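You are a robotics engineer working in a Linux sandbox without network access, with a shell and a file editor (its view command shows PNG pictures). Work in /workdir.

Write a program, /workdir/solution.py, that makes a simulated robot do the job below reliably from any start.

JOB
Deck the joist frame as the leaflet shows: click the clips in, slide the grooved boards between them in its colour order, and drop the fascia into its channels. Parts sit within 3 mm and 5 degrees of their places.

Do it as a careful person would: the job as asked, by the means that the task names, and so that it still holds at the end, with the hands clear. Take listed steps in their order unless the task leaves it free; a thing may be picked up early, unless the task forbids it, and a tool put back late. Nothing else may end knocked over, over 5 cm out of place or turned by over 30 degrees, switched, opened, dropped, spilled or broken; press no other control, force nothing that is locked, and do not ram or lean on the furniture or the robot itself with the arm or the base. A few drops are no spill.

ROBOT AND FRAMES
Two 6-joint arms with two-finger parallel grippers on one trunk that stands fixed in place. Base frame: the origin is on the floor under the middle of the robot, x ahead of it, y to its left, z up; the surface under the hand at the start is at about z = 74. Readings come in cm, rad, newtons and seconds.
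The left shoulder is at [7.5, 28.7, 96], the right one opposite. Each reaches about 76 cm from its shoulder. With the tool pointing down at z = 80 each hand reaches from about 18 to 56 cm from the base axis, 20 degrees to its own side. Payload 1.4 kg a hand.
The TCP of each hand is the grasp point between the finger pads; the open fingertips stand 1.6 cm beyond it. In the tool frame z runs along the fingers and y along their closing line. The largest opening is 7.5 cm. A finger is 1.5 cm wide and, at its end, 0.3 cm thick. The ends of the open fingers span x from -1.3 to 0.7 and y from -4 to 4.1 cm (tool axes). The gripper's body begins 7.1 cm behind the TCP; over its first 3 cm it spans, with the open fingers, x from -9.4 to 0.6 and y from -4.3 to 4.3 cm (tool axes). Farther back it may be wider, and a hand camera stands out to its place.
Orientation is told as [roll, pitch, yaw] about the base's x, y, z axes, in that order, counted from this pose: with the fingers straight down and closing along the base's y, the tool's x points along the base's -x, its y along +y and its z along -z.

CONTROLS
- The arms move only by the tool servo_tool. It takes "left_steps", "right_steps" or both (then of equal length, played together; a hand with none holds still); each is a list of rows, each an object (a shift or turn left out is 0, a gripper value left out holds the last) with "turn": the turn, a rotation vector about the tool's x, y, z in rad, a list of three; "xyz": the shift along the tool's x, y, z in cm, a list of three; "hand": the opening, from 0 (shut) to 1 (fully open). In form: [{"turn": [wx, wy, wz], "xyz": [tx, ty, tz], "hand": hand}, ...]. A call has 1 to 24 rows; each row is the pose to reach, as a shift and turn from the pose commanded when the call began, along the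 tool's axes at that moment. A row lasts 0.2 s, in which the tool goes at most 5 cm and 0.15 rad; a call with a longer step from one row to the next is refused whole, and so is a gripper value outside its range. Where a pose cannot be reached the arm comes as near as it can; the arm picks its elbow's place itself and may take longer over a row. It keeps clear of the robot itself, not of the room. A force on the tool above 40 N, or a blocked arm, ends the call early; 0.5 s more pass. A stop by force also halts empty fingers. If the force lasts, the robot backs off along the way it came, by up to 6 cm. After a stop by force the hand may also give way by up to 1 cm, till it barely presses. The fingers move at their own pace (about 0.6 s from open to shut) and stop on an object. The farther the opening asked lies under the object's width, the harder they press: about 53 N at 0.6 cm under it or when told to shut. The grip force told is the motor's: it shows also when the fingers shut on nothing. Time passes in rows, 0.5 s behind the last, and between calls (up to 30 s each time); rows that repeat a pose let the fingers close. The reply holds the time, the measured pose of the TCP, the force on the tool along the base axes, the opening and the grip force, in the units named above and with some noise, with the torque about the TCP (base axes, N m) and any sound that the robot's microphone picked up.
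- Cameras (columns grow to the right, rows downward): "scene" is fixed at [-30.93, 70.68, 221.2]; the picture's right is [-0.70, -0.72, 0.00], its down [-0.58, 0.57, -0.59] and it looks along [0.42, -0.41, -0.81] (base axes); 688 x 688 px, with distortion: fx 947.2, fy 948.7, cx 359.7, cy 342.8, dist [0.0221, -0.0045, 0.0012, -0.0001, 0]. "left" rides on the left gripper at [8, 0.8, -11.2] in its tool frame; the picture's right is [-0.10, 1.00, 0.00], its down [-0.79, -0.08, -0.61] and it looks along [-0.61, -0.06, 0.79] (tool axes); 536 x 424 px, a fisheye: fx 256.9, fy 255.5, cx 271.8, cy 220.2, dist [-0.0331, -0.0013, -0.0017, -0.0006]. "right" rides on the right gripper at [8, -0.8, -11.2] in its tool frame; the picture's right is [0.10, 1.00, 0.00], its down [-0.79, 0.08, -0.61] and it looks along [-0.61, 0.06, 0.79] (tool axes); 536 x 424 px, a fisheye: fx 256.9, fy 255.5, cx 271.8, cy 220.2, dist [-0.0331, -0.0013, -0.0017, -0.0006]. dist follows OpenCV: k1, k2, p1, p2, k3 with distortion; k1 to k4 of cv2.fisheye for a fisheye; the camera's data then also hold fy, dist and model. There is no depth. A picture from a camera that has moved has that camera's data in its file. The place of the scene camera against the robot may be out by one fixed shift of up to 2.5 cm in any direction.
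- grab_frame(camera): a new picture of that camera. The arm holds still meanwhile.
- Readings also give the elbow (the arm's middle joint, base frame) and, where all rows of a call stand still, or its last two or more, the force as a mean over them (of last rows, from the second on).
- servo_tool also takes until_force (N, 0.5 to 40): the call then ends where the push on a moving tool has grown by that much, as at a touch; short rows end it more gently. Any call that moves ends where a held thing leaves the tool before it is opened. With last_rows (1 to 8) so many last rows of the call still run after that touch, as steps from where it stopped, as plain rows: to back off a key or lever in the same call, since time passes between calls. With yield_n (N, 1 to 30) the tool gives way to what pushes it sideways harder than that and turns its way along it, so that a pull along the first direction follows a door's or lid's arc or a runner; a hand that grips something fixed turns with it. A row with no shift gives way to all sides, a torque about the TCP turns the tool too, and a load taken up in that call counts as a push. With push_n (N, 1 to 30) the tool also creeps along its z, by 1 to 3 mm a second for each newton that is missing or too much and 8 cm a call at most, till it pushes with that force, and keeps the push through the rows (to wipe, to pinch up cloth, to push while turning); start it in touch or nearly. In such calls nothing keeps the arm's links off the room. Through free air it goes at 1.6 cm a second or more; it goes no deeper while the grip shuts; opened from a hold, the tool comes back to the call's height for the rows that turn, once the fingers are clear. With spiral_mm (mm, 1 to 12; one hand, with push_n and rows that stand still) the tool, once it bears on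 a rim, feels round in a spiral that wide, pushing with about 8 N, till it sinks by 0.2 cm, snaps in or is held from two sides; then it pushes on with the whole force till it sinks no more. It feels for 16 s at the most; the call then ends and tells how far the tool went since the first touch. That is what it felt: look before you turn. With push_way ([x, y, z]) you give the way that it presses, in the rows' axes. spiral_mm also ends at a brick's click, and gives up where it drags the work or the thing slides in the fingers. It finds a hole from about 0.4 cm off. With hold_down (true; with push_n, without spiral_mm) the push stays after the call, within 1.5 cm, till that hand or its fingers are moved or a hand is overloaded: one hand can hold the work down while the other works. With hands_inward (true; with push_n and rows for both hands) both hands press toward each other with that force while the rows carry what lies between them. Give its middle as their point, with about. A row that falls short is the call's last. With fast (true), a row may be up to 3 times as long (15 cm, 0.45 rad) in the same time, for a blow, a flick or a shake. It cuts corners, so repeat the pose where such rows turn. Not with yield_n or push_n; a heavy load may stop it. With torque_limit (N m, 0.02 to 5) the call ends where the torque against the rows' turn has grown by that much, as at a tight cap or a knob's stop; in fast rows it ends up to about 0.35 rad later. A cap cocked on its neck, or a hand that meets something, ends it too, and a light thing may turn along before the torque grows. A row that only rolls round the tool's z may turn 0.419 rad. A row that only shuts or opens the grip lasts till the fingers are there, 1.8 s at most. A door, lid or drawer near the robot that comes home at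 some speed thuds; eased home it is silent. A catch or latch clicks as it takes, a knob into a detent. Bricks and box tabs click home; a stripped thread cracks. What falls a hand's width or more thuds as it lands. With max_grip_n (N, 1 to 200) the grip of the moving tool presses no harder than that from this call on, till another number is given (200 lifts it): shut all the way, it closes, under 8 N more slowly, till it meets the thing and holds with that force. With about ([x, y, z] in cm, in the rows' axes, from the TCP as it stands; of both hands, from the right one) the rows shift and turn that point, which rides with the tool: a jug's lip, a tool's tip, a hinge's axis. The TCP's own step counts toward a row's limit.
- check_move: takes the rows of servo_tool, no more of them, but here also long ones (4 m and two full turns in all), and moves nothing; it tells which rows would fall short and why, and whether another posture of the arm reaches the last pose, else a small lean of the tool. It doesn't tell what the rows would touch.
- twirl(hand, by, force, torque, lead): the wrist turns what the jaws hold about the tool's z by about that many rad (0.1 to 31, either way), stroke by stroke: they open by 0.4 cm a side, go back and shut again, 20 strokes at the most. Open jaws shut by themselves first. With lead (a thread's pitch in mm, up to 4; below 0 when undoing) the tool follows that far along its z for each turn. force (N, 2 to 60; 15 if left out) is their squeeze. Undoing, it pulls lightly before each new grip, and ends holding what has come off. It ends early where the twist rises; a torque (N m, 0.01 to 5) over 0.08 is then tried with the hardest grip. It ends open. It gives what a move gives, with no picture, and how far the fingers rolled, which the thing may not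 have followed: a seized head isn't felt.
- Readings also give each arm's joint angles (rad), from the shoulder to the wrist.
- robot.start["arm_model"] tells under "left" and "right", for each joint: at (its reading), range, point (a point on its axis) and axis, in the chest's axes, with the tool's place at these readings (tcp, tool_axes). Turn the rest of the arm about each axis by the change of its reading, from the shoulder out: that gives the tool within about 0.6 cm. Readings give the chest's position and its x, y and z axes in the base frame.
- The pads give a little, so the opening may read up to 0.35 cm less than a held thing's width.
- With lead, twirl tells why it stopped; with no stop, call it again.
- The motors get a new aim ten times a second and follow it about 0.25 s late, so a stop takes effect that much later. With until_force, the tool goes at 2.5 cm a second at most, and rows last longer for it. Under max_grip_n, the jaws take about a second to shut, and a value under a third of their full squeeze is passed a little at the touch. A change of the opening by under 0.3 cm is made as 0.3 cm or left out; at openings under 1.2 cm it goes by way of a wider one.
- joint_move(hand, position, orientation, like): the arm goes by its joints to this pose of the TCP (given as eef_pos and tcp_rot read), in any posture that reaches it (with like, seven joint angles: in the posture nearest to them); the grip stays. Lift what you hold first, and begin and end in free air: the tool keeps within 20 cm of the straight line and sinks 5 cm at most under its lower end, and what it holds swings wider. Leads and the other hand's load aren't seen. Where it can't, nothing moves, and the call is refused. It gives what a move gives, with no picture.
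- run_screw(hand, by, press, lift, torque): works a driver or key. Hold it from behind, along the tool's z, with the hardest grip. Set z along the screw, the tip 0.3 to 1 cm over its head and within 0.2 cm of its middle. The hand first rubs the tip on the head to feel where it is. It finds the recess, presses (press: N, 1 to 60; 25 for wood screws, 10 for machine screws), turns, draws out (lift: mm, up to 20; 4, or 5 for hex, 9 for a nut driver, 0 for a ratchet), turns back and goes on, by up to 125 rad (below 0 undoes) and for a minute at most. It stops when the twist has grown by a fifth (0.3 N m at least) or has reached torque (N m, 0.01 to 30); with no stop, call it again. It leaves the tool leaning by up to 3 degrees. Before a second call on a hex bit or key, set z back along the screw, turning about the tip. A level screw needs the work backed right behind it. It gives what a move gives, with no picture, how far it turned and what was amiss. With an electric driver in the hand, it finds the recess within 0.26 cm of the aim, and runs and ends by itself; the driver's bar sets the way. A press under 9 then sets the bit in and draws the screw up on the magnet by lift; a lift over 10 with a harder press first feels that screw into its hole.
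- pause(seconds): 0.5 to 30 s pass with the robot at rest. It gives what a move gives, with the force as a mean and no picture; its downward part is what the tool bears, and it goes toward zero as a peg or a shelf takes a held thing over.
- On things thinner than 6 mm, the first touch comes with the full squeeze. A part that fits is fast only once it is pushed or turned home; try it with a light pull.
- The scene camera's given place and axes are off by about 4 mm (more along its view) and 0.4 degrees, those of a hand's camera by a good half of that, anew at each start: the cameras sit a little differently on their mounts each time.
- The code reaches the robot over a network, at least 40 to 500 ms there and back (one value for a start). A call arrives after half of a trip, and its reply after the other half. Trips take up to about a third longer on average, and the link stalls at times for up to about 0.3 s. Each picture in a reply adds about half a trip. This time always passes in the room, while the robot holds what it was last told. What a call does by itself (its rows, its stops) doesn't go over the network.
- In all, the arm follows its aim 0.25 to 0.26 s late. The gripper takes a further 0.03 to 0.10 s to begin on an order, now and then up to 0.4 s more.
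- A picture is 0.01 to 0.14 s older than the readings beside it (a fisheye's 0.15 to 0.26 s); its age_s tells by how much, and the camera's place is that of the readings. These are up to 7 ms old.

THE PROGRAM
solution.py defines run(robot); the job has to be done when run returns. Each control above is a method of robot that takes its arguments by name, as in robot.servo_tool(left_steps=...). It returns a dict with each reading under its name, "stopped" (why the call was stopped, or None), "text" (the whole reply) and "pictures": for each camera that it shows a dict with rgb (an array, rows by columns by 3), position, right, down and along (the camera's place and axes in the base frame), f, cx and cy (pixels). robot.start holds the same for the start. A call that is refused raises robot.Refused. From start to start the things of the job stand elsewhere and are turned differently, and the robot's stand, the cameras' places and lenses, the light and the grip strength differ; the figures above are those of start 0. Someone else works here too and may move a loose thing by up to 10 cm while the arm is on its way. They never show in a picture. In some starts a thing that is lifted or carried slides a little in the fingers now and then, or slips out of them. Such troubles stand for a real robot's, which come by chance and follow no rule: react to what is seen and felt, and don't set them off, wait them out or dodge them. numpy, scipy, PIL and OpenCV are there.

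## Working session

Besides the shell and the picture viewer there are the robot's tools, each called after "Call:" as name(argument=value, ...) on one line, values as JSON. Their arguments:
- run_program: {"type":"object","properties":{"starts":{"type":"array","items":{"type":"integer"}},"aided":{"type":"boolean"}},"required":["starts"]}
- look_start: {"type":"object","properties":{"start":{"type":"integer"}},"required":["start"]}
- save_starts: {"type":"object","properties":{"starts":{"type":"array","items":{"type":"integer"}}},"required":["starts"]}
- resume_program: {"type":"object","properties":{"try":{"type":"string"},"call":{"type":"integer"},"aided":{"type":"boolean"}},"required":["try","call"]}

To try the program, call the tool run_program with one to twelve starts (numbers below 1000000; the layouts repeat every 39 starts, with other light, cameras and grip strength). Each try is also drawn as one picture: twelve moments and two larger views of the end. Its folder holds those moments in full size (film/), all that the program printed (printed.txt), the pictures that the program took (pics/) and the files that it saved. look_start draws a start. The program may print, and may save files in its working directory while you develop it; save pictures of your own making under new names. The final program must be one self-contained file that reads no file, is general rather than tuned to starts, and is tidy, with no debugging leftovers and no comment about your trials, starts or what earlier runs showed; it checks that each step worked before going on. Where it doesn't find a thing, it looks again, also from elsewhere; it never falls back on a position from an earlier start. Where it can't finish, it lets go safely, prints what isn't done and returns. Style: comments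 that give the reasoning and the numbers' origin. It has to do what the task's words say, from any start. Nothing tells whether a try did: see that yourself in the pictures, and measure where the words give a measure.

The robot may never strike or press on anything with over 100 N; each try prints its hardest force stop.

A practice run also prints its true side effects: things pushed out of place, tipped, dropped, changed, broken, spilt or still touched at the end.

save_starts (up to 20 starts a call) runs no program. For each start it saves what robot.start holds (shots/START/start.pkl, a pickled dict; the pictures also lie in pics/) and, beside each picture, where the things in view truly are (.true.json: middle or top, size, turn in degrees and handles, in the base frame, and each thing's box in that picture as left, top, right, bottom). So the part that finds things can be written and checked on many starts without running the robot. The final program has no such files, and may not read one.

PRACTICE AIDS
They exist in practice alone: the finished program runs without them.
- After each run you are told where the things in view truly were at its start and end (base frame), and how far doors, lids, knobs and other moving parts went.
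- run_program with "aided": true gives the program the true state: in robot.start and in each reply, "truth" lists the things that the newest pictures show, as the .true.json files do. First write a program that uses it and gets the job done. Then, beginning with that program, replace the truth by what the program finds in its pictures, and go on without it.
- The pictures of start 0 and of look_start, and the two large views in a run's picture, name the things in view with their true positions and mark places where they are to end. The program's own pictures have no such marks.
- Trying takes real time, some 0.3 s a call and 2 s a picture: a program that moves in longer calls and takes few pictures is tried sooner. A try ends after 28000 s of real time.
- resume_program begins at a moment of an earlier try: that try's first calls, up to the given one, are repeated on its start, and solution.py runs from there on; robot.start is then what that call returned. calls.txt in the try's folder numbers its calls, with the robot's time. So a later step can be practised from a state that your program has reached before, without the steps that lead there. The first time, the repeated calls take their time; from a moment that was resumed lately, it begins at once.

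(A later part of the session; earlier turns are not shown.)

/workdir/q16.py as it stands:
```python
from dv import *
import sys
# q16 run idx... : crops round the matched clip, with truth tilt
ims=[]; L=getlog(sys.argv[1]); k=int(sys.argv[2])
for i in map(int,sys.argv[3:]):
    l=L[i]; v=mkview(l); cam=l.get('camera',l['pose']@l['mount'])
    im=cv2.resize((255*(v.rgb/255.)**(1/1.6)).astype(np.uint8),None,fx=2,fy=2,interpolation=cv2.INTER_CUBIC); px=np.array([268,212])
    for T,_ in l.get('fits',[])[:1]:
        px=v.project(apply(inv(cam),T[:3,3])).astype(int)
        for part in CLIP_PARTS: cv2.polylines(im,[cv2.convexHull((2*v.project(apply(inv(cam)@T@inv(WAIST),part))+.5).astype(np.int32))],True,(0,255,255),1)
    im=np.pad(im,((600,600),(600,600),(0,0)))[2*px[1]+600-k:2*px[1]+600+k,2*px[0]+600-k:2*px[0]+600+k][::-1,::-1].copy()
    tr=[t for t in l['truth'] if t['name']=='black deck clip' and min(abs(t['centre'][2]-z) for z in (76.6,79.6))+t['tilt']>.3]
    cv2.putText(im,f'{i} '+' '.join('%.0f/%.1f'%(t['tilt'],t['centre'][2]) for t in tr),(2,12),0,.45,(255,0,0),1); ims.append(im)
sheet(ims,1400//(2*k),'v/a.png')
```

Call:
run_program(starts=[306,313,317,321,322,323,324,325], aided=true)

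```text
start 306: the program ran to its end; ended at 296 s after 142 calls; force stops 0; side effects: none; picture: runs/059_start306/film.png
truly, at the start (base frame, cm): grey grooved board middle [59.1, 25.7, 75.2], turned -81.0 degrees; beige grooved board middle [59.4, 37.6, 75.2], turned 103.0 degrees; red grooved board middle [37.5, 22.5, 75.2], turned 99.0 degrees; white fascia board middle [33.8, -17.6, 77.7], turned -75.0 degrees; black deck clip middle [48.8, -16.2, 76.6], turned -109.0 degrees; black deck clip middle [47.5, -19.8, 76.6], turned -109.0 degrees; black deck clip middle [46.3, -23.4, 76.6], turned -109.0 degrees; black deck clip middle [45.0, -27.0, 76.6], turned -109.0 degrees; black deck clip middle [53.5, -17.9, 76.6], turned -109.0 degrees; black deck clip middle [52.2, -21.5, 76.6], turned -109.0 degrees; black deck clip middle [51.0, -25.1, 76.6], turned -109.0 degrees; black deck clip middle [49.7, -28.6, 76.6], turned -109.0 degrees; clip holder middle [49.2, -22.4, 75.0], turned -109.0 degrees
truly, at the end (base frame, cm): grey grooved board middle [59.1, 25.7, 75.2], turned -81.0 degrees; beige grooved board middle [59.4, 37.6, 75.2], turned 103.0 degrees; red grooved board middle [37.5, 22.5, 75.2], turned 99.0 degrees; white fascia board middle [33.8, -17.6, 77.7], turned -75.0 degrees; black deck clip middle [48.2, 14.6, 79.6], turned 91.0 degrees; black deck clip middle [51.8, 3.8, 74.8], turned -92.0 degrees; black deck clip middle [48.2, 8.2, 79.6], turned -91.0 degrees; black deck clip middle [44.8, -27.0, 76.6], turned -108.0 degrees; black deck clip middle [53.1, -17.8, 76.6], turned -108.0 degrees; black deck clip middle [51.8, -21.4, 76.6], turned -108.0 degrees; black deck clip middle [50.7, -25.0, 76.6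], turned -108.0 degrees; black deck clip middle [49.5, -28.6, 76.6], turned -108.0 degrees; clip holder middle [48.9, -22.4, 75.0], turned -108.0 degrees; deck leaflet middle [80.6, 3.4, 87.3], turned -93.0 degrees; orange border piece middle [47.2, 53.9, 75.1], turned -1.0 degrees; brown border piece middle [47.2, 60.5, 75.1], turned 1.0 degrees
!DROP [(array([ -4., -16.,  -4.]), 80)]
!GLEAN [ -4. -16.  -4.] 74 22 right 4 False [ -0. -30.  70.] [80]
!GLEAN [-17.  -0.  -4.] 74 13 right 4 False [  0.  28. 150.] [74]
!GLEAN [-18.   8.  -3.] 0 0 left 1.7 False [ -0. -30. -29.] [0]
!-> True 165
! 216.9 ['heard: thud']
!DROP [(array([-1., -1., -4.]), 74)]
! 233.1 226.5 no hand gets at the fallen clip
! 244.9 226.5 no hand gets at the fallen clip
!-> False 76
 45 pics 395s

start 313: the program ran to its end; ended at 160 s after 64 calls; force stops 0; side effects: none; picture: runs/059_start313/film.png
truly, at the start (base frame, cm): grey grooved board middle [54.5, 26.0, 75.2], turned -96.0 degrees; beige grooved board middle [67.2, 35.1, 75.2], turned -98.0 degrees; red grooved board middle [34.0, 25.9, 75.2], turned -14.0 degrees; white fascia board middle [33.8, -10.9, 77.7], turned -68.0 degrees; black deck clip middle [50.3, -13.5, 76.6], turned -98.0 degrees; black deck clip middle [49.8, -17.2, 76.6], turned -98.0 degrees; black deck clip middle [49.2, -21.0, 76.6], turned -98.0 degrees; black deck clip middle [48.7, -24.8, 76.6], turned -98.0 degrees; black deck clip middle [55.3, -14.2, 76.6], turned -98.0 degrees; black deck clip middle [54.7, -17.9, 76.6], turned -98.0 degrees; black deck clip middle [54.2, -21.7, 76.6], turned -98.0 degrees; black deck clip middle [53.7, -25.5, 76.6], turned -98.0 degrees; folded blue t-shirt middle [44.8, -60.2,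 77.1], turned -89.0 degrees; folded blue t-shirt middle [45.1, -59.8, 75.0], turned -91.0 degrees
truly, at the end (base frame, cm): grey grooved board middle [54.5, 26.0, 75.2], turned -96.0 degrees; beige grooved board middle [67.2, 35.1, 75.2], turned -98.0 degrees; red grooved board middle [34.0, 25.9, 75.2], turned -14.0 degrees; white fascia board middle [33.8, -10.9, 77.7], turned -68.0 degrees; black deck clip middle [54.9, -4.1, 74.8], turned -113.0 degrees; black deck clip middle [48.2, 14.6, 79.6], turned -90.0 degrees; black deck clip middle [48.9, -21.2, 76.6], turned -96.0 degrees; black deck clip middle [48.5, -25.0, 76.6], turned -96.0 degrees; black deck clip middle [54.7, -14.1, 76.6], turned -96.0 degrees; black deck clip middle [54.3, -17.9, 76.6], turned -96.0 degrees; black deck clip middle [53.9, -21.7, 76.6], turned -96.0 degrees; black deck clip middle [53.5, -25.5, 76.6], turned -96.0 degrees; deck leaflet middle [80.1, 5.6, 87.3], turned -95.0 degrees; folded blue t-shirt middle [44.8, -60.2, 77.1], turned -89.0 degrees; clip holder middle [51.6, -19.5, 75.0], turned -96.0 degrees; folded blue t-shirt middle [45.1, -59.8, 75.0], turned -91.0 degrees
! 34.8 ['heard: thud']
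!DROP [(array([ 2., -9., -4.]), 74)]
! 51.7 43.5 no hand gets at the fallen clip
! 67.4 43.5 no hand gets at the fallen clip
!-> False 124
 21 pics 250s

start 317: the program ran to its end; ended at 281 s after 128 calls; force stops 0; side effects: none; picture: runs/059_start317/film.png
truly, at the start (base frame, cm): grey grooved board middle [46.1, 33.2, 75.2], turned -94.0 degrees; beige grooved board middle [55.3, 44.5, 75.2], turned -87.0 degrees; red grooved board middle [26.1, 31.7, 75.2], turned -4.0 degrees; white fascia board middle [25.0, -5.5, 77.7], turned -88.0 degrees; black deck clip middle [42.3, -11.9, 76.6], turned -130.0 degrees; black deck clip middle [39.9, -14.8, 76.6], turned -130.0 degrees; black deck clip middle [37.4, -17.7, 76.6], turned -130.0 degrees; black deck clip middle [35.0, -20.6, 76.6], turned -130.0 degrees; black deck clip middle [46.1, -15.1, 76.6], turned -130.0 degrees; black deck clip middle [43.7, -18.0, 76.6], turned -130.0 degrees; black deck clip middle [41.3, -20.9, 76.6], turned -130.0 degrees; black deck clip middle [38.9, -23.8, 76.6], turned -130.0 degrees; clip holder middle [40.6, -17.8, 75.0], turned -130.0 degrees
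truly, at the end (base frame, cm): grey grooved board middle [46.1, 33.2, 75.2], turned -94.0 degrees; beige grooved board middle [55.3, 44.5, 75.2], turned -87.0 degrees; red grooved board middle [26.1, 31.7, 75.2], turned -4.0 degrees; white fascia board middle [25.0, -5.5, 77.7], turned -88.0 degrees; black deck clip middle [45.8, -15.4, 76.8], turned 159.0 degrees; black deck clip middle [41.8, -17.3, 76.6], turned -135.0 degrees; black deck clip middle [39.1, -20.0, 76.6], turned -135.0 degrees; black deck clip middle [36.4, -22.7, 76.6], turned -134.0 degrees; black deck clip middle [48.0, -18.1, 76.6], turned -134.0 degrees; black deck clip middle [45.3, -20.8, 76.6], turned -134.0 degrees; black deck clip middle [42.6, -23.5, 76.6], turned -134.0 degrees; black deck clip middle [40.0, -26.2, 76.6], turned -135.0 degrees; clip holder middle [42.2, -20.4, 75.0], turned -135.0 degrees; folded blue t-shirt middle [34.7, -55.2, 77.1], turned -89.0 degrees; folded blue t-shirt middle [35.0, -54.8, 75.0], turned -91.0 degrees; deck leaflet middle [70.0, -3.3, 87.3], turned -85.0 degrees
!DROP [(array([  0., -23.,  -2.]), 90)]
! 181.4 162.6 the fallen clip is nowhere to be seen
!GLEAN [  1. -23.  -2.] 88 20 left 3.3 False [  0. -30. -39.] [90]
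! 277.4 258.5 the fingers missed the fallen clip
! 280.7 258.5 the clip holder is not where it was
!-> False 252
 54 pics 419s

start 321: the program ran to its end; ended at 439 s after 224 calls; force stops 0; side effects: none; picture: runs/059_start321/film.png
truly, at the start (base frame, cm): grey grooved board middle [49.5, 36.5, 75.2], turned -71.0 degrees; beige grooved board middle [49.6, 50.0, 75.2], turned -93.0 degrees; red grooved board middle [29.5, 42.3, 75.2], turned -18.0 degrees; white fascia board middle [29.9, -3.2, 77.7], turned -103.0 degrees; black deck clip middle [42.5, -11.9, 76.6], turned -61.0 degrees; black deck clip middle [44.3, -15.3, 76.6], turned -61.0 degrees; black deck clip middle [46.1, -18.6, 76.6], turned -61.0 degrees; black deck clip middle [47.9, -21.9, 76.6], turned -61.0 degrees; black deck clip middle [46.9, -9.5, 76.6], turned -61.0 degrees; black deck clip middle [48.7, -12.9, 76.6], turned -61.0 degrees; black deck clip middle [50.5, -16.2, 76.6], turned -61.0 degrees; black deck clip middle [52.3, -19.5, 76.6], turned -61.0 degrees; folded blue t-shirt middle [39.8, -50.2, 77.1], turned -89.0 degrees; folded blue t-shirt middle [40.1, -49.8, 75.0], turned -91.0 degrees; clip holder middle [47.4, -15.7, 75.0], turned -61.0 degrees
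truly, at the end (base frame, cm): grey grooved board middle [49.5, 36.5, 75.2], turned -71.0 degrees; beige grooved board middle [49.6, 50.0, 75.2], turned -93.0 degrees; red grooved board middle [29.0, 42.0, 75.2], turned -18.0 degrees; white fascia board middle [29.9, -3.2, 77.7], turned -103.0 degrees; black deck clip middle [43.2, 24.6, 79.6], turned 90.0 degrees; black deck clip middle [43.2, 18.2, 79.6], turned -90.0 degrees; black deck clip middle [43.2, 11.8, 79.6], turned -90.0 degrees; black deck clip middle [47.7, -22.1, 76.6], turned -61.0 degrees; black deck clip middle [46.5, -9.7, 76.6], turned -61.0 degrees; black deck clip middle [48.4, -13.0, 76.6], turned -61.0 degrees; black deck clip middle [50.2, -16.3, 76.6], turned -61.0 degrees; black deck clip middle [52.0, -19.6, 76.6], turned -61.0 degrees; folded blue t-shirt middle [39.8, -50.2, 77.1], turned -89.0 degrees; clip holder middle [47.1, -15.9, 75.0], turned -61.0 degrees; folded blue t-shirt middle [40.1, -49.8, 75.0], turned -91.0 degrees; deck leaflet middle [73.5, 10.3, 87.3], turned -97.0 degrees
!DROP [(array([ -9., -16.,  -4.]), 74)]
!GLEAN [ -9. -17.  -4.] 74 13 right 4 False [  0. -38.  89.] [74]
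!GLEAN [-14. -28.  -3.] 0 0 left 1.7 False [ -0. -30.  -0.] [0]
!-> True 106
!DROP [(array([ -1., -12.,   2.]), 0)]
!GLEAN [ -1. -13.   2.] 13 0 left 1.7 False [-13. -37.  10.] [0]
!-> True 53
! 225.9 ['heard: thud']
!DROP [(array([ -6., -16.,  -4.]), 74)]
!GLEAN [ -7. -16.  -4.] 74 25 left 5.1 True [  0. -10. -90.] [74]
!GLEAN [-18.   3.  -4.] 74 13 left 4 False [   0.   28. -154.] [74]
!GLEAN [-19.  12.  -4.] 74 14 left 4 False [  0.  28. 122.] [74]
!GLEAN [-18.   8.  -3.] 0 1 left 1.7 False [ -0. -20. -28.] [0]
! rim
! rim
!-> True 212
 71 pics 535s

start 322: the program ran to its end; ended at 996 s after 448 calls; force stops 0; side effects: none; picture: runs/059_start322/film.png
truly, at the start (base frame, cm): grey grooved board middle [63.1, 26.1, 75.2], turned -89.0 degrees; beige grooved board middle [64.3, 37.8, 75.2], turned -87.0 degrees; red grooved board middle [42.9, 31.8, 75.2], turned 172.0 degrees; white fascia board middle [34.9, -22.7, 77.7], turned -86.0 degrees; black deck clip middle [46.3, -18.6, 76.6], turned -71.0 degrees; black deck clip middle [47.6, -22.2, 76.6], turned -71.0 degrees; black deck clip middle [48.8, -25.8, 76.6], turned -71.0 degrees; black deck clip middle [50.0, -29.4, 76.6], turned -71.0 degrees; black deck clip middle [51.0, -17.0, 76.6], turned -71.0 degrees; black deck clip middle [52.3, -20.6, 76.6], turned -71.0 degrees; black deck clip middle [53.5, -24.2, 76.6], turned -71.0 degrees; black deck clip middle [54.8, -27.8, 76.6], turned -71.0 degrees; clip holder middle [50.5, -23.2, 75.0], turned -71.0 degrees; folded blue t-shirt middle [49.7, -60.2, 77.1], turned -89.0 degrees
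truly, at the end (base frame, cm): grey grooved board middle [63.1, 26.1, 75.2], turned -89.0 degrees; beige grooved board middle [64.3, 37.8, 75.2], turned -87.0 degrees; red grooved board middle [42.9, 31.8, 75.2], turned 172.0 degrees; white fascia board middle [34.9, -22.7, 77.7], turned -86.0 degrees; black deck clip middle [53.2, 14.6, 79.6], turned -90.0 degrees; black deck clip middle [53.2, 8.2, 79.6], turned -90.0 degrees; black deck clip middle [53.2, 1.8, 79.6], turned -90.0 degrees; black deck clip middle [49.8, -29.4, 76.6], turned -70.0 degrees; black deck clip middle [50.6, -17.1, 76.6], turned -70.0 degrees; black deck clip middle [51.9, -20.6, 76.6], turned -70.0 degrees; black deck clip middle [53.2, -24.2, 76.6], turned -70.0 degrees; black deck clip middle [54.5, -27.8, 76.6], turned -70.0 degrees; clip holder middle [50.2, -23.2, 75.0], turned -70.0 degrees; deck leaflet middle [84.5, 11.0, 87.3], turned -88.0 degrees; orange border piece middle [52.2, 53.9, 75.1], turned -1.0 degrees; brown border piece middle [52.2, 60.5, 75.1], turned 1.0 degrees
!DROP [(array([-0., -6., -4.]), 90)]
!GLEAN [ 1. -6. -4.] 90 25 right 3.3 False [  0. -38.   1.] [90]
!GLEAN [-18.   0.  -4.] 90 13 left 3.3 False [  0. -45. -87.] [90]
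!GLEAN [-18.  -0.  -3.] 0 0 left 1.7 False [  0. -30.  31.] [0]
!-> True 176
!DROP [(array([-20., -27.,  -4.]), 90)]
!GLEAN [-19. -27.  -4.] 90 20 right 3.3 False [  0. -10.   3.] [90]
!GLEAN [-18.  -5.  -4.] 90 13 left 3.3 False [  0. -45. -90.] [90]
!GLEAN [-18.  -0.  -3.] 0 0 left 1.7 False [ -0. -30.  30.] [0]
!-> True 168
!DROP [(array([ -0., -19.,  -3.]), 180)]
!GLEAN [ -0. -19.  -4.] 178 20 right 3.3 False [  0. -30.  -8.] [180]
!GLEAN [-19.   0.  -4.] 176 20 left 3.3 False [  0. -10.  -8.] []
!GLEAN [-18.   0.  -4.] 177 20 left 3.3 False [  0. -10.  -5.] []
!GLEAN [-18.  -0.  -4.] 3 1 left 1.7 False [ -1. -38.  -4.] [180]
! 766.9 781.4 the fingers missed the fin
!GLEAN [-5. -6.  1.] 74 21 right 4 False [  0. -45.  93.] [74]
!GLEAN [-22.  -4.  -4.] 74 13 right 4 False [ -0.  28. -32.] [74]
!GLEAN [-18.  -1.  -3.] 0 5 right 1.7 False [  0. -25.  61.] [0]
!-> True 574
 138 pics 961s

start 323: the program ran to its end; ended at 380 s after 159 calls; force stops 0; side effects: none; picture: runs/059_start323/film.png
truly, at the start (base frame, cm): grey grooved board middle [63.3, 19.1, 75.2], turned -89.0 degrees; beige grooved board middle [62.1, 28.2, 75.2], turned -77.0 degrees; red grooved board middle [40.1, 16.9, 75.2], turned 21.0 degrees; white fascia board middle [38.3, -32.1, 77.7], turned -67.0 degrees; black deck clip middle [51.4, -29.6, 76.6], turned -89.0 degrees; black deck clip middle [51.5, -33.4, 76.6], turned -89.0 degrees; black deck clip middle [51.6, -37.2, 76.6], turned -89.0 degrees; black deck clip middle [51.7, -41.0, 76.6], turned -89.0 degrees; black deck clip middle [56.4, -29.5, 76.6], turned -89.0 degrees; black deck clip middle [56.5, -33.3, 76.6], turned -89.0 degrees; black deck clip middle [56.6, -37.1, 76.6], turned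 -89.0 degrees; black deck clip middle [56.7, -40.9, 76.6], turned -89.0 degrees; clip holder middle [54.0, -35.3, 75.0], turned -89.0 degrees
truly, at the end (base frame, cm): grey grooved board middle [63.3, 19.1, 75.2], turned -89.0 degrees; beige grooved board middle [62.1, 28.2, 75.2], turned -77.0 degrees; red grooved board middle [40.1, 16.9, 75.2], turned 21.0 degrees; white fascia board middle [38.3, -32.1, 77.7], turned -67.0 degrees; black deck clip middle [53.2, -1.8, 79.6], turned -90.0 degrees; black deck clip middle [53.2, 4.6, 79.6], turned -90.0 degrees; black deck clip middle [56.9, -9.3, 74.8], turned -83.0 degrees; black deck clip middle [51.4, -41.1, 76.6], turned -87.0 degrees; black deck clip middle [53.2, -8.2, 79.6], turned -90.0 degrees; black deck clip middle [56.0, -33.3, 76.6], turned -87.0 degrees; black deck clip middle [56.2, -37.1, 76.6], turned -87.0 degrees; black deck clip middle [56.4, -40.9, 76.6], turned -87.0 degrees; clip holder middle [53.7, -35.3, 75.0], turned -87.0 degrees; deck leaflet middle [85.8, -14.5, 87.3], turned -95.0 degrees; orange border piece middle [52.2, 43.9, 75.1], turned -1.0 degrees
!DROP [(array([ -6., -12.,   2.]), 0)]
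!GLEAN [ -6. -11.   2.] 0 2 right 1.7 False [  0. -40.  -0.] [0]
! rim
! rim
!-> True 78
!DROP [(array([ -7., -21.,  -3.]), 0)]
!GLEAN [ -7. -20.  -3.] 0 1 right 1.7 False [  0. -30.   1.] [0]
!-> True 64
!DROP [(array([-1., -4., -4.]), 74)]
! 17.0 234.0 no hand gets at the fallen clip
! 276.9 295.6 no hand gets at the fallen clip
! rim
! rim
!-> False 156
 55 pics 484s

start 324: the program ran to its end; ended at 428 s after 179 calls; force stops 0; side effects: none; picture: runs/059_start324/film.png
truly, at the start (base frame, cm): grey grooved board middle [68.7, 27.1, 75.2], turned -94.0 degrees; beige grooved board middle [59.2, 36.4, 75.2], turned -79.0 degrees; red grooved board middle [34.8, 27.7, 75.2], turned -10.0 degrees; white fascia board middle [40.2, -30.4, 77.7], turned -111.0 degrees; black deck clip middle [50.8, -21.2, 76.6], turned -92.0 degrees; black deck clip middle [50.7, -25.0, 76.6], turned -92.0 degrees; black deck clip middle [50.5, -28.8, 76.6], turned -92.0 degrees; black deck clip middle [50.4, -32.6, 76.6], turned -92.0 degrees; black deck clip middle [55.8, -21.4, 76.6], turned -92.0 degrees; black deck clip middle [55.7, -25.1, 76.6], turned -92.0 degrees; black deck clip middle [55.5, -28.9, 76.6], turned -92.0 degrees; black deck clip middle [55.4, -32.7, 76.6], turned -92.0 degrees; folded blue t-shirt middle [44.7, -60.2, 77.1], turned -89.0 degrees; folded blue t-shirt middle [45.0, -59.8, 75.0], turned -91.0 degrees; clip holder middle [53.1, -27.0, 75.0], turned -92.0 degrees
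truly, at the end (base frame, cm): grey grooved board middle [68.7, 27.1, 75.2], turned -94.0 degrees; beige grooved board middle [59.2, 36.4, 75.2], turned -79.0 degrees; red grooved board middle [34.8, 27.7, 75.2], turned -10.0 degrees; white fascia board middle [40.2, -30.4, 77.7], turned -111.0 degrees; black deck clip middle [50.5, -21.3, 76.6], turned -92.0 degrees; black deck clip middle [50.4, -25.1, 76.6], turned -92.0 degrees; black deck clip middle [50.3, -28.9, 76.6], turned -92.0 degrees; black deck clip middle [48.2, 14.6, 79.6], turned -90.0 degrees; black deck clip middle [48.2, 8.2, 79.6], turned -90.0 degrees; black deck clip middle [48.2, 1.8, 79.6], turned -90.0 degrees; black deck clip middle [55.2, -29.1, 76.6], turned -92.0 degrees; black deck clip middle [55.1, -32.8, 76.6], turned -92.0 degrees; deck leaflet middle [76.2, -2.8, 87.3], turned -99.0 degrees; clip holder middle [52.9, -27.1, 75.0], turned -92.0 degrees; orange border piece middle [47.2, 53.9, 75.1], turned -1.0 degrees
! 36.1 ['heard: thud']
!DROP [(array([-1., -7., -3.]), 0)]
!GLEAN [-1. -6. -3.] 0 0 left 1.7 False [  0. -30.   1.] [0]
!-> True 69
!DROP [(array([  1., -22.,  -4.]), 74)]
!GLEAN [  1. -22.  -4.] 74 20 right 4 False [  0. -20.  87.] [74]
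!GLEAN [-18.  -0.  -4.] 74 13 right 4 False [  0.  28. 149.] [74]
!GLEAN [-18.   0.  -3.] 0 0 left 1.7 False [ -0. -30.   1.] [0]
!-> True 206
!DROP [(array([  2., -28.,  -1.]), 0)]
!GLEAN [  2. -28.  -1.] 0 0 right 1.7 False [  0. -30.  -3.] [0]
!-> True 63
 57 pics 480s

start 325: the program ran to its end; ended at 752 s after 361 calls; force stops 0; side effects: none; picture: runs/059_start325/film.png
truly, at the start (base frame, cm): grey grooved board middle [50.6, 25.6, 75.2], turned -83.0 degrees; beige grooved board middle [59.9, 35.4, 75.2], turned 99.0 degrees; red grooved board middle [29.3, 20.9, 75.2], turned 29.0 degrees; white fascia board middle [28.4, -20.6, 77.7], turned -98.0 degrees; black deck clip middle [45.2, -15.1, 76.6], turned -127.0 degrees; black deck clip middle [42.9, -18.1, 76.6], turned -127.0 degrees; black deck clip middle [40.7, -21.2, 76.6], turned -127.0 degrees; black deck clip middle [38.4, -24.2, 76.6], turned -127.0 degrees; black deck clip middle [49.2, -18.1, 76.6], turned -127.0 degrees; black deck clip middle [46.9, -21.1, 76.6], turned -127.0 degrees; black deck clip middle [44.7, -24.2, 76.6], turned -127.0 degrees; black deck clip middle [42.4, -27.2, 76.6], turned -127.0 degrees; clip holder middle [43.8, -21.1, 75.0], turned -127.0 degrees
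truly, at the end (base frame, cm): grey grooved board middle [50.6, 25.6, 75.2], turned -83.0 degrees; beige grooved board middle [59.9, 35.4, 75.2], turned 99.0 degrees; red grooved board middle [29.3, 20.9, 75.2], turned 29.0 degrees; white fascia board middle [28.4, -20.6, 77.7], turned -98.0 degrees; black deck clip middle [43.2, 14.6, 79.6], turned -90.0 degrees; black deck clip middle [43.2, 8.2, 79.6], turned -89.0 degrees; black deck clip middle [43.2, 1.8, 79.6], turned -90.0 degrees; black deck clip middle [38.2, -24.5, 76.6], turned -125.0 degrees; black deck clip middle [48.8, -18.1, 76.6], turned -127.0 degrees; black deck clip middle [46.6, -21.2, 76.6], turned -125.0 degrees; black deck clip middle [44.4, -24.3, 76.6], turned -125.0 degrees; black deck clip middle [42.2, -27.3, 76.6], turned -125.0 degrees; clip holder middle [43.5, -21.3, 75.0], turned -125.0 degrees; deck leaflet middle [73.5, -2.9, 87.3], turned -82.0 degrees; orange border piece middle [42.2, 53.9, 75.1], turned -1.0 degrees; orange border piece middle [58.2, 53.9, 75.1], turned -1.0 degrees
!DROP [(array([ -0., -18.,  -4.]), 76)]
!GLEAN [  0. -18.  -3.] 78 27 right 5.0 True [  0. -10.  60.] [76]
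!GLEAN [-18.  -0.  -4.] 74 20 left 4 False [  0. -10. -35.] [74]
!GLEAN [-18.   0.  -4.] 74 13 left 4 False [   0.   28. -150.] [74]
!GLEAN [-18.  -4.  -3.] 0 1 left 1.7 False [   0.  -20. -152.] [0]
! rim
!-> True 215
!DROP [(array([ 1., -5., -4.]), 74)]
!GLEAN [ 1. -6. -4.] 83 25 left 4.9 True [  0. -30.  -0.] [74]
!GLEAN [-18.   0.  -4.] 74 13 right 4 False [  0.  28. 148.] [74]
!GLEAN [-14.  23.  -4.] 74 13 left 4 False [  0. -38.  61.] [74]
!GLEAN [-22.  -8.  -3.] 0 1 right 1.7 False [  0. -30. 151.] [0]
! 429.2 457.5 the fingers missed the fallen clip
!GLEAN [-15.  -9.  -4.] 74 20 left 4 False [  0. -10.  39.] [74]
!GLEAN [-18.  -0.  -4.] 74 13 left 4 False [   0.   28. -151.] [74]
!GLEAN [-14.  23.  -3.] 0 0 left 1.7 False [  0. -30.  31.] [0]
!-> True 377
! 662.0 ['heard: thud']
!DROP [(array([-1., -6., -3.]), 0)]
!GLEAN [-1. -6. -3.] 0 1 right 1.7 False [ -0. -25.  -5.] [0]
!-> True 89
 109 pics 731s
```

```bash
cd /workdir && rm -rf src_059 && cp -r src src_059 && grep -l "slipped out" runs/0[0-4]*/trace.txt runs/05[0-4]*/trace.txt 2>/dev/null | while read f; do n=$(grep -n -m1 "slipped out" $f | cut -d: -f1); echo "$f $(head -$n $f | grep -E '^(MARK|HOP|PUT|TAKE)' | tail -1 | cut -c1-70) | $(head -$n $f | grep -E '^   [lr] t=' | tail -1 | cut -c1-50)"; done | tail -40
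```

```text
runs/020_start3/trace.txt  |    r t=43.7 n=4 at [ 23.75 -26.45  83.82] lag [ 0.
runs/023_start21/trace.txt MARK clip 8 call 238 t 343.8 |    l t=466.6 n=22 at [53.29 27.56 85.77] lag [29.2
runs/031_start12/trace.txt MARK clip 8 call 279 t 533.1 |    l t=562.4 n=13 at [60.71 27.94 85.77] lag [11.5
runs/031_start4/trace.txt MARK clip 8 call 217 t 403.9 |    l t=537.3 n=22 at [55.65 42.76 85.52] lag [27.3
runs/036_start47/trace.txt MARK clip 8 call 224 t 504.0 |    r t=550.6 n=12 at [ 34.99 -22.09  84.02] lag [-
runs/037_start57/trace.txt MARK clip 8 call 182 t 396.8 |    r t=726.5 n=4 at [ 29.67 -27.97  83.93] lag [-0
runs/037_start66/trace.txt MARK clip 8 call 226 t 419.1 |    r t=807.0 n=4 at [ 37.49 -21.7   83.68] lag [ 0
runs/038_start10/trace.txt HOP ('slot', (-5.0, -9.6)) left 45 (5.0, 3.2) |    l t=143.8 n=11 at [61.97  8.08 88.44] lag [-0.4
runs/038_start18/trace.txt HOP ('seat', (2.5, -5.7)) right 30 (-5.0, -9.6) |    l t=565.5 n=21 at [54.86 33.83 84.95] lag [26.1
runs/038_start9/trace.txt HOP ('seat', (2.5, -5.7)) right 30 (-5.0, -9.6) |    l t=490.3 n=15 at [41.97 34.53 85.51] lag [18.0
runs/039_start78/trace.txt MARK clip 8 call 240 t 452.8 |    l t=608.3 n=20 at [52.13 36.82 86.15] lag [23.0
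runs/039_start80/trace.txt MARK clip 8 call 171 t 329.1 |    r t=356.1 n=11 at [ 26.83 -27.28  84.27] lag [-
runs/039_start85/trace.txt MARK clip 8 call 318 t 646.0 |    r t=687.6 n=12 at [ 29.11 -16.94  87.97] lag [-
runs/040_start78/trace.txt MARK clip 8 call 260 t 485.6 |    l t=771.3 n=4 at [32.1  29.43 79.03] lag [ 0.68
runs/048_start57/trace.txt  |    l t=348.2 n=15 at [41.43 -0.19 88.71] lag [  1.
runs/049_start3/trace.txt  |    l t=226.7 n=4 at [31.6   5.06 83.74] lag [-0.12
runs/051_start214/trace.txt MARK clip 8 call 278 t 512.4 |    l t=620.4 n=20 at [49.16 38.78 86.08] lag [ 9.7
runs/051_start217/trace.txt HOP ('seat', (2.5, 5.7)) right 30 (-5.0, 9.6) |    r t=193.4 n=18 at [ 45.74 -22.53  87.12] lag [ 
runs/052_start225/trace.txt MARK clip 8 call 195 t 354.3 |    l t=461.9 n=20 at [44.   42.02 78.66] lag [10.5
runs/052_start235/trace.txt MARK clip 8 call 235 t 445.5 |    l t=513.3 n=14 at [42.93 24.11 85.85] lag [ 3.5
runs/053_start226/trace.txt MARK clip 8 call 209 t 385.7 |    l t=724.5 n=24 at [ 29.29 -13.95  88.88] lag [ 
runs/053_start241/trace.txt MARK clip 8 call 392 t 750.9 |    r t=796.8 n=9 at [ 34.95 -17.11  84.24] lag [-0
runs/053_start245/trace.txt MARK clip 8 call 255 t 473.4 |    r t=775.8 n=23 at [ 38.29 -31.87  83.79] lag [-
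```

```bash
cd /workdir && grep -nE '^!|OVERLOOK|   match|   holder|   pic |   spot' runs/059_start317/trace.txt | cut -c1-110 | sed -n '8,46p'; grep -nE '^!|   match|   holder|   pic |   [lr] t=' runs/059_start317/trace.txt | cut -c1-130 | tail -32
```

```text
65:   pic 7 left
66:!DROP [(array([  0., -23.,  -2.]), 90)]
67:OVERLOOK [ 40.67 -10.83  75.  ] 0.39761427959842227 right (5, 0)
70:   pic 8 right
72:   holder 1.00/140 moved [-0.47  1.5  -0.04] [-0.11 -0.69  0.26]
74:   pic 9 right
76:   holder 1.00/128 moved [-0.45  1.46 -0.03] [-0.09 -0.49  0.2 ]
77:   spot [ 44.  -12.8] 76.6 0.3714752295949367
78:   match 0.32 [ 44.54 -13.27  77.3 ] [35.11 90.    0.  ] tilt 90
79:   match 0.38 [ 44.43 -13.17  77.16] [ -40.06  -78.14 -177.34] tilt 81
80:OVERLOOK [ 44.54 -13.27  77.3 ] 1.0 right (20, 0)
82:   pic 10 right
84:   holder 0.98/114 moved [-0.48  1.54 -0.06] [-0.14 -0.66  0.14]
86:   pic 11 right
88:   holder 1.00/106 moved [-0.43  1.49 -0.05] [-0.18 -0.78  0.16]
89:   spot [ 44.4 -12.8] 76.6 0.4051221246220867
90:   match 0.35 [ 44.52 -13.33  77.3 ] [38.81 90.    0.  ] tilt 90
91:   match 0.47 [ 44.25 -13.35  77.75] [64.14 75.69 24.83] tilt 84
92:OVERLOOK [ 45.28 -14.12  75.  ] 1.2711240381717572 right (5, -60)
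94:   pic 12 right
96:   holder 1.00/150 moved [ 0.07  1.42 -0.18] [-0.03 -0.71 -0.34]
98:   pic 13 right
100:   holder 1.00/123 moved [-0.51  1.46 -0.18] [-0.09  0.19  0.41]
101:   spot [ 44.4 -13.6] 75.0 0.3178631515806354
102:   match 0.28 [ 44.75 -13.66  75.3 ] [40.44 90.    0.  ] tilt 90
103:   match 0.34 [ 44.73 -13.66  76.  ] [  2.42  80.53 -37.51] tilt 81
104:OVERLOOK [ 44.75 -13.66  75.3 ] 1.185371618480203 right (5, -30)
106:   pic 14 right
108:   holder 1.00/156 moved [-0.4   1.5   0.02] [-0.19  0.26  0.6 ]
110:   pic 15 right
112:   holder 1.00/140 moved [-0.46  1.42  0.1 ] [-0.7   0.18  0.36]
113:   spot [ 44.4 -13.2] 76.6 0.3465875151007329
114:   match 0.43 [ 44.39 -13.22  77.3 ] [36.29 90.    0.  ] tilt 90
115:   match 0.45 [ 44.37 -13.25  77.51] [  3.89  85.1  -33.4 ] tilt 85
116:OVERLOOK [ 28.28 -14.07  75.  ] 0.25 right (5, 0)
118:   pic 16 right
120:   holder 0.78/114 moved [ 0.51  1.56 -1.8 ] [-7.57 -9.11 -1.47]
122:   pic 17 right
124:   holder 0.96/117 moved [-0.36  1.62 -0.16] [ 0.22 -0.25  0.59]
358:   r t=250.3 n=15 at [ 43.36 -17.33  90.68] lag [-0.12  0.04 -0.25] F [1.  0.1 0.1] gap 7.51/0  
359:   pic 48 right
361:   holder 0.93/124 moved [-0.52  1.48  0.06] [-0.03 -0.24  0.19]
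362:   r t=252.2 n=5 at [43.36 -9.54 90.99] lag [-0.12 -0.17  0.06] F [-1.1 -0.2 -0.8] gap 7.51/0  
363:   pic 49 right
365:   holder 1.00/81 moved [-0.5   1.52  0.01] [-0.34 -0.    0.4 ]
367:   match 0.47 [ 44.4  -13.19  77.3 ] [142.77 -90.     0.  ] tilt 90
368:   match 0.64 [ 44.46 -13.04  77.08] [ -76.46  -80.   -142.96] tilt 88
369:!GLEAN [  1. -23.  -2.] 88 20 left 3.3 False [  0. -30. -39.] [90]
370:   r t=258.5 n=17 at [ 28.1  -44.91 102.02] lag [0.1  0.09 0.02] F [-0.1  1.1 -0.3] gap 7.51/0  
371:   l t=261.7 n=13 at [38.02  8.09 93.14] lag [-0.17 -0.01  0.11] F [-3.8  3.1 -2.4] gap 3.28/0  
372:   l t=264.9 n=13 at [ 43.89 -12.55  85.39] lag [-0.01  0.03  0.39] F [ 0.7 -0.2  0.8] gap 3.28/0  
373:   pic 50 left
375:   holder 1.00/102 moved [ 1.16 -0.35  2.27] [-2.53 -2.73  1.81]
376:   match 0.49 [ 44.34 -12.7   75.85] [  8.49 -58.52 136.29] tilt 59
377:   l t=267.6 n=7 at [ 43.99 -12.78  82.05] lag [ 0.08 -0.17  2.01] F [-1.8  0.6  5. ] gap 3.26/0  
378:   pic 51 left
380:   holder 1.00/101 moved [ 1.02 -0.32  2.15] [-2.35 -2.57  1.84]
381:   match 0.49 [ 44.16 -11.66  76.43] [ -97.39  -84.88 -106.04] tilt 91
382:   l t=269.7 n=4 at [ 44.24 -12.97  81.88] lag [ 0.41 -0.55  4.16] F [-4.1  4.7 11.1] gap 3.26/0  
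383:   pic 52 left
385:   holder 0.87/97 moved [ 3.64 -0.47 -0.17] [-1.87 -6.55  1.63]
386:   match 0.44 [ 44.39 -12.11  76.3 ] [ -31.3   -57.66 -176.23] tilt 63
387:   l t=272.2 n=6 at [ 45.98 -15.33  81.76] lag [ 2.49 -3.3   7.99] F [-4.6  5.8 16.4] gap 3.26/0  
388:   l t=273.6 n=3 at [ 45.49 -14.89  79.51] lag [ 2.   -2.86  5.74] F [-1.8  2.3 13.1] gap 0.0/42  
389:   l t=275.0 n=3 at [ 46.13 -14.42  79.56] lag [ 2.64 -2.39  5.79] F [-0.3  1.3  9.7] gap 3.29/0  
390:   l t=277.4 n=9 at [ 43.51 -11.51  79.99] lag [ 0.02  0.52 -0.85] F [ 0.   0.4 -0.1] gap 3.29/0  
392:! 277.4 258.5 the fingers missed the fallen clip
394:   l t=280.7 n=8 at [ 38.84 -15.93  84.56] lag [-0.06 -0.01  0.36] F [-0.1  1.9 -0.6] gap 1.69/0  
395:   pic 53 left
398:! 280.7 258.5 the clip holder is not where it was
399:!-> False 252
```

```bash
cd /workdir && sed -n '374p;379p' runs/059_start317/trace.txt; python3 q16.py 059_start317 130 8 9 10 11 13 15 49 50 51 52
```

```text
   frame 1.00/73 BAD offset [0.3  0.01 0.24] twist [-0.9   4.17  3.45]
   frame 0.99/71 BAD offset [0.3  0.01 0.24] twist [-0.9   4.17  3.45]
```

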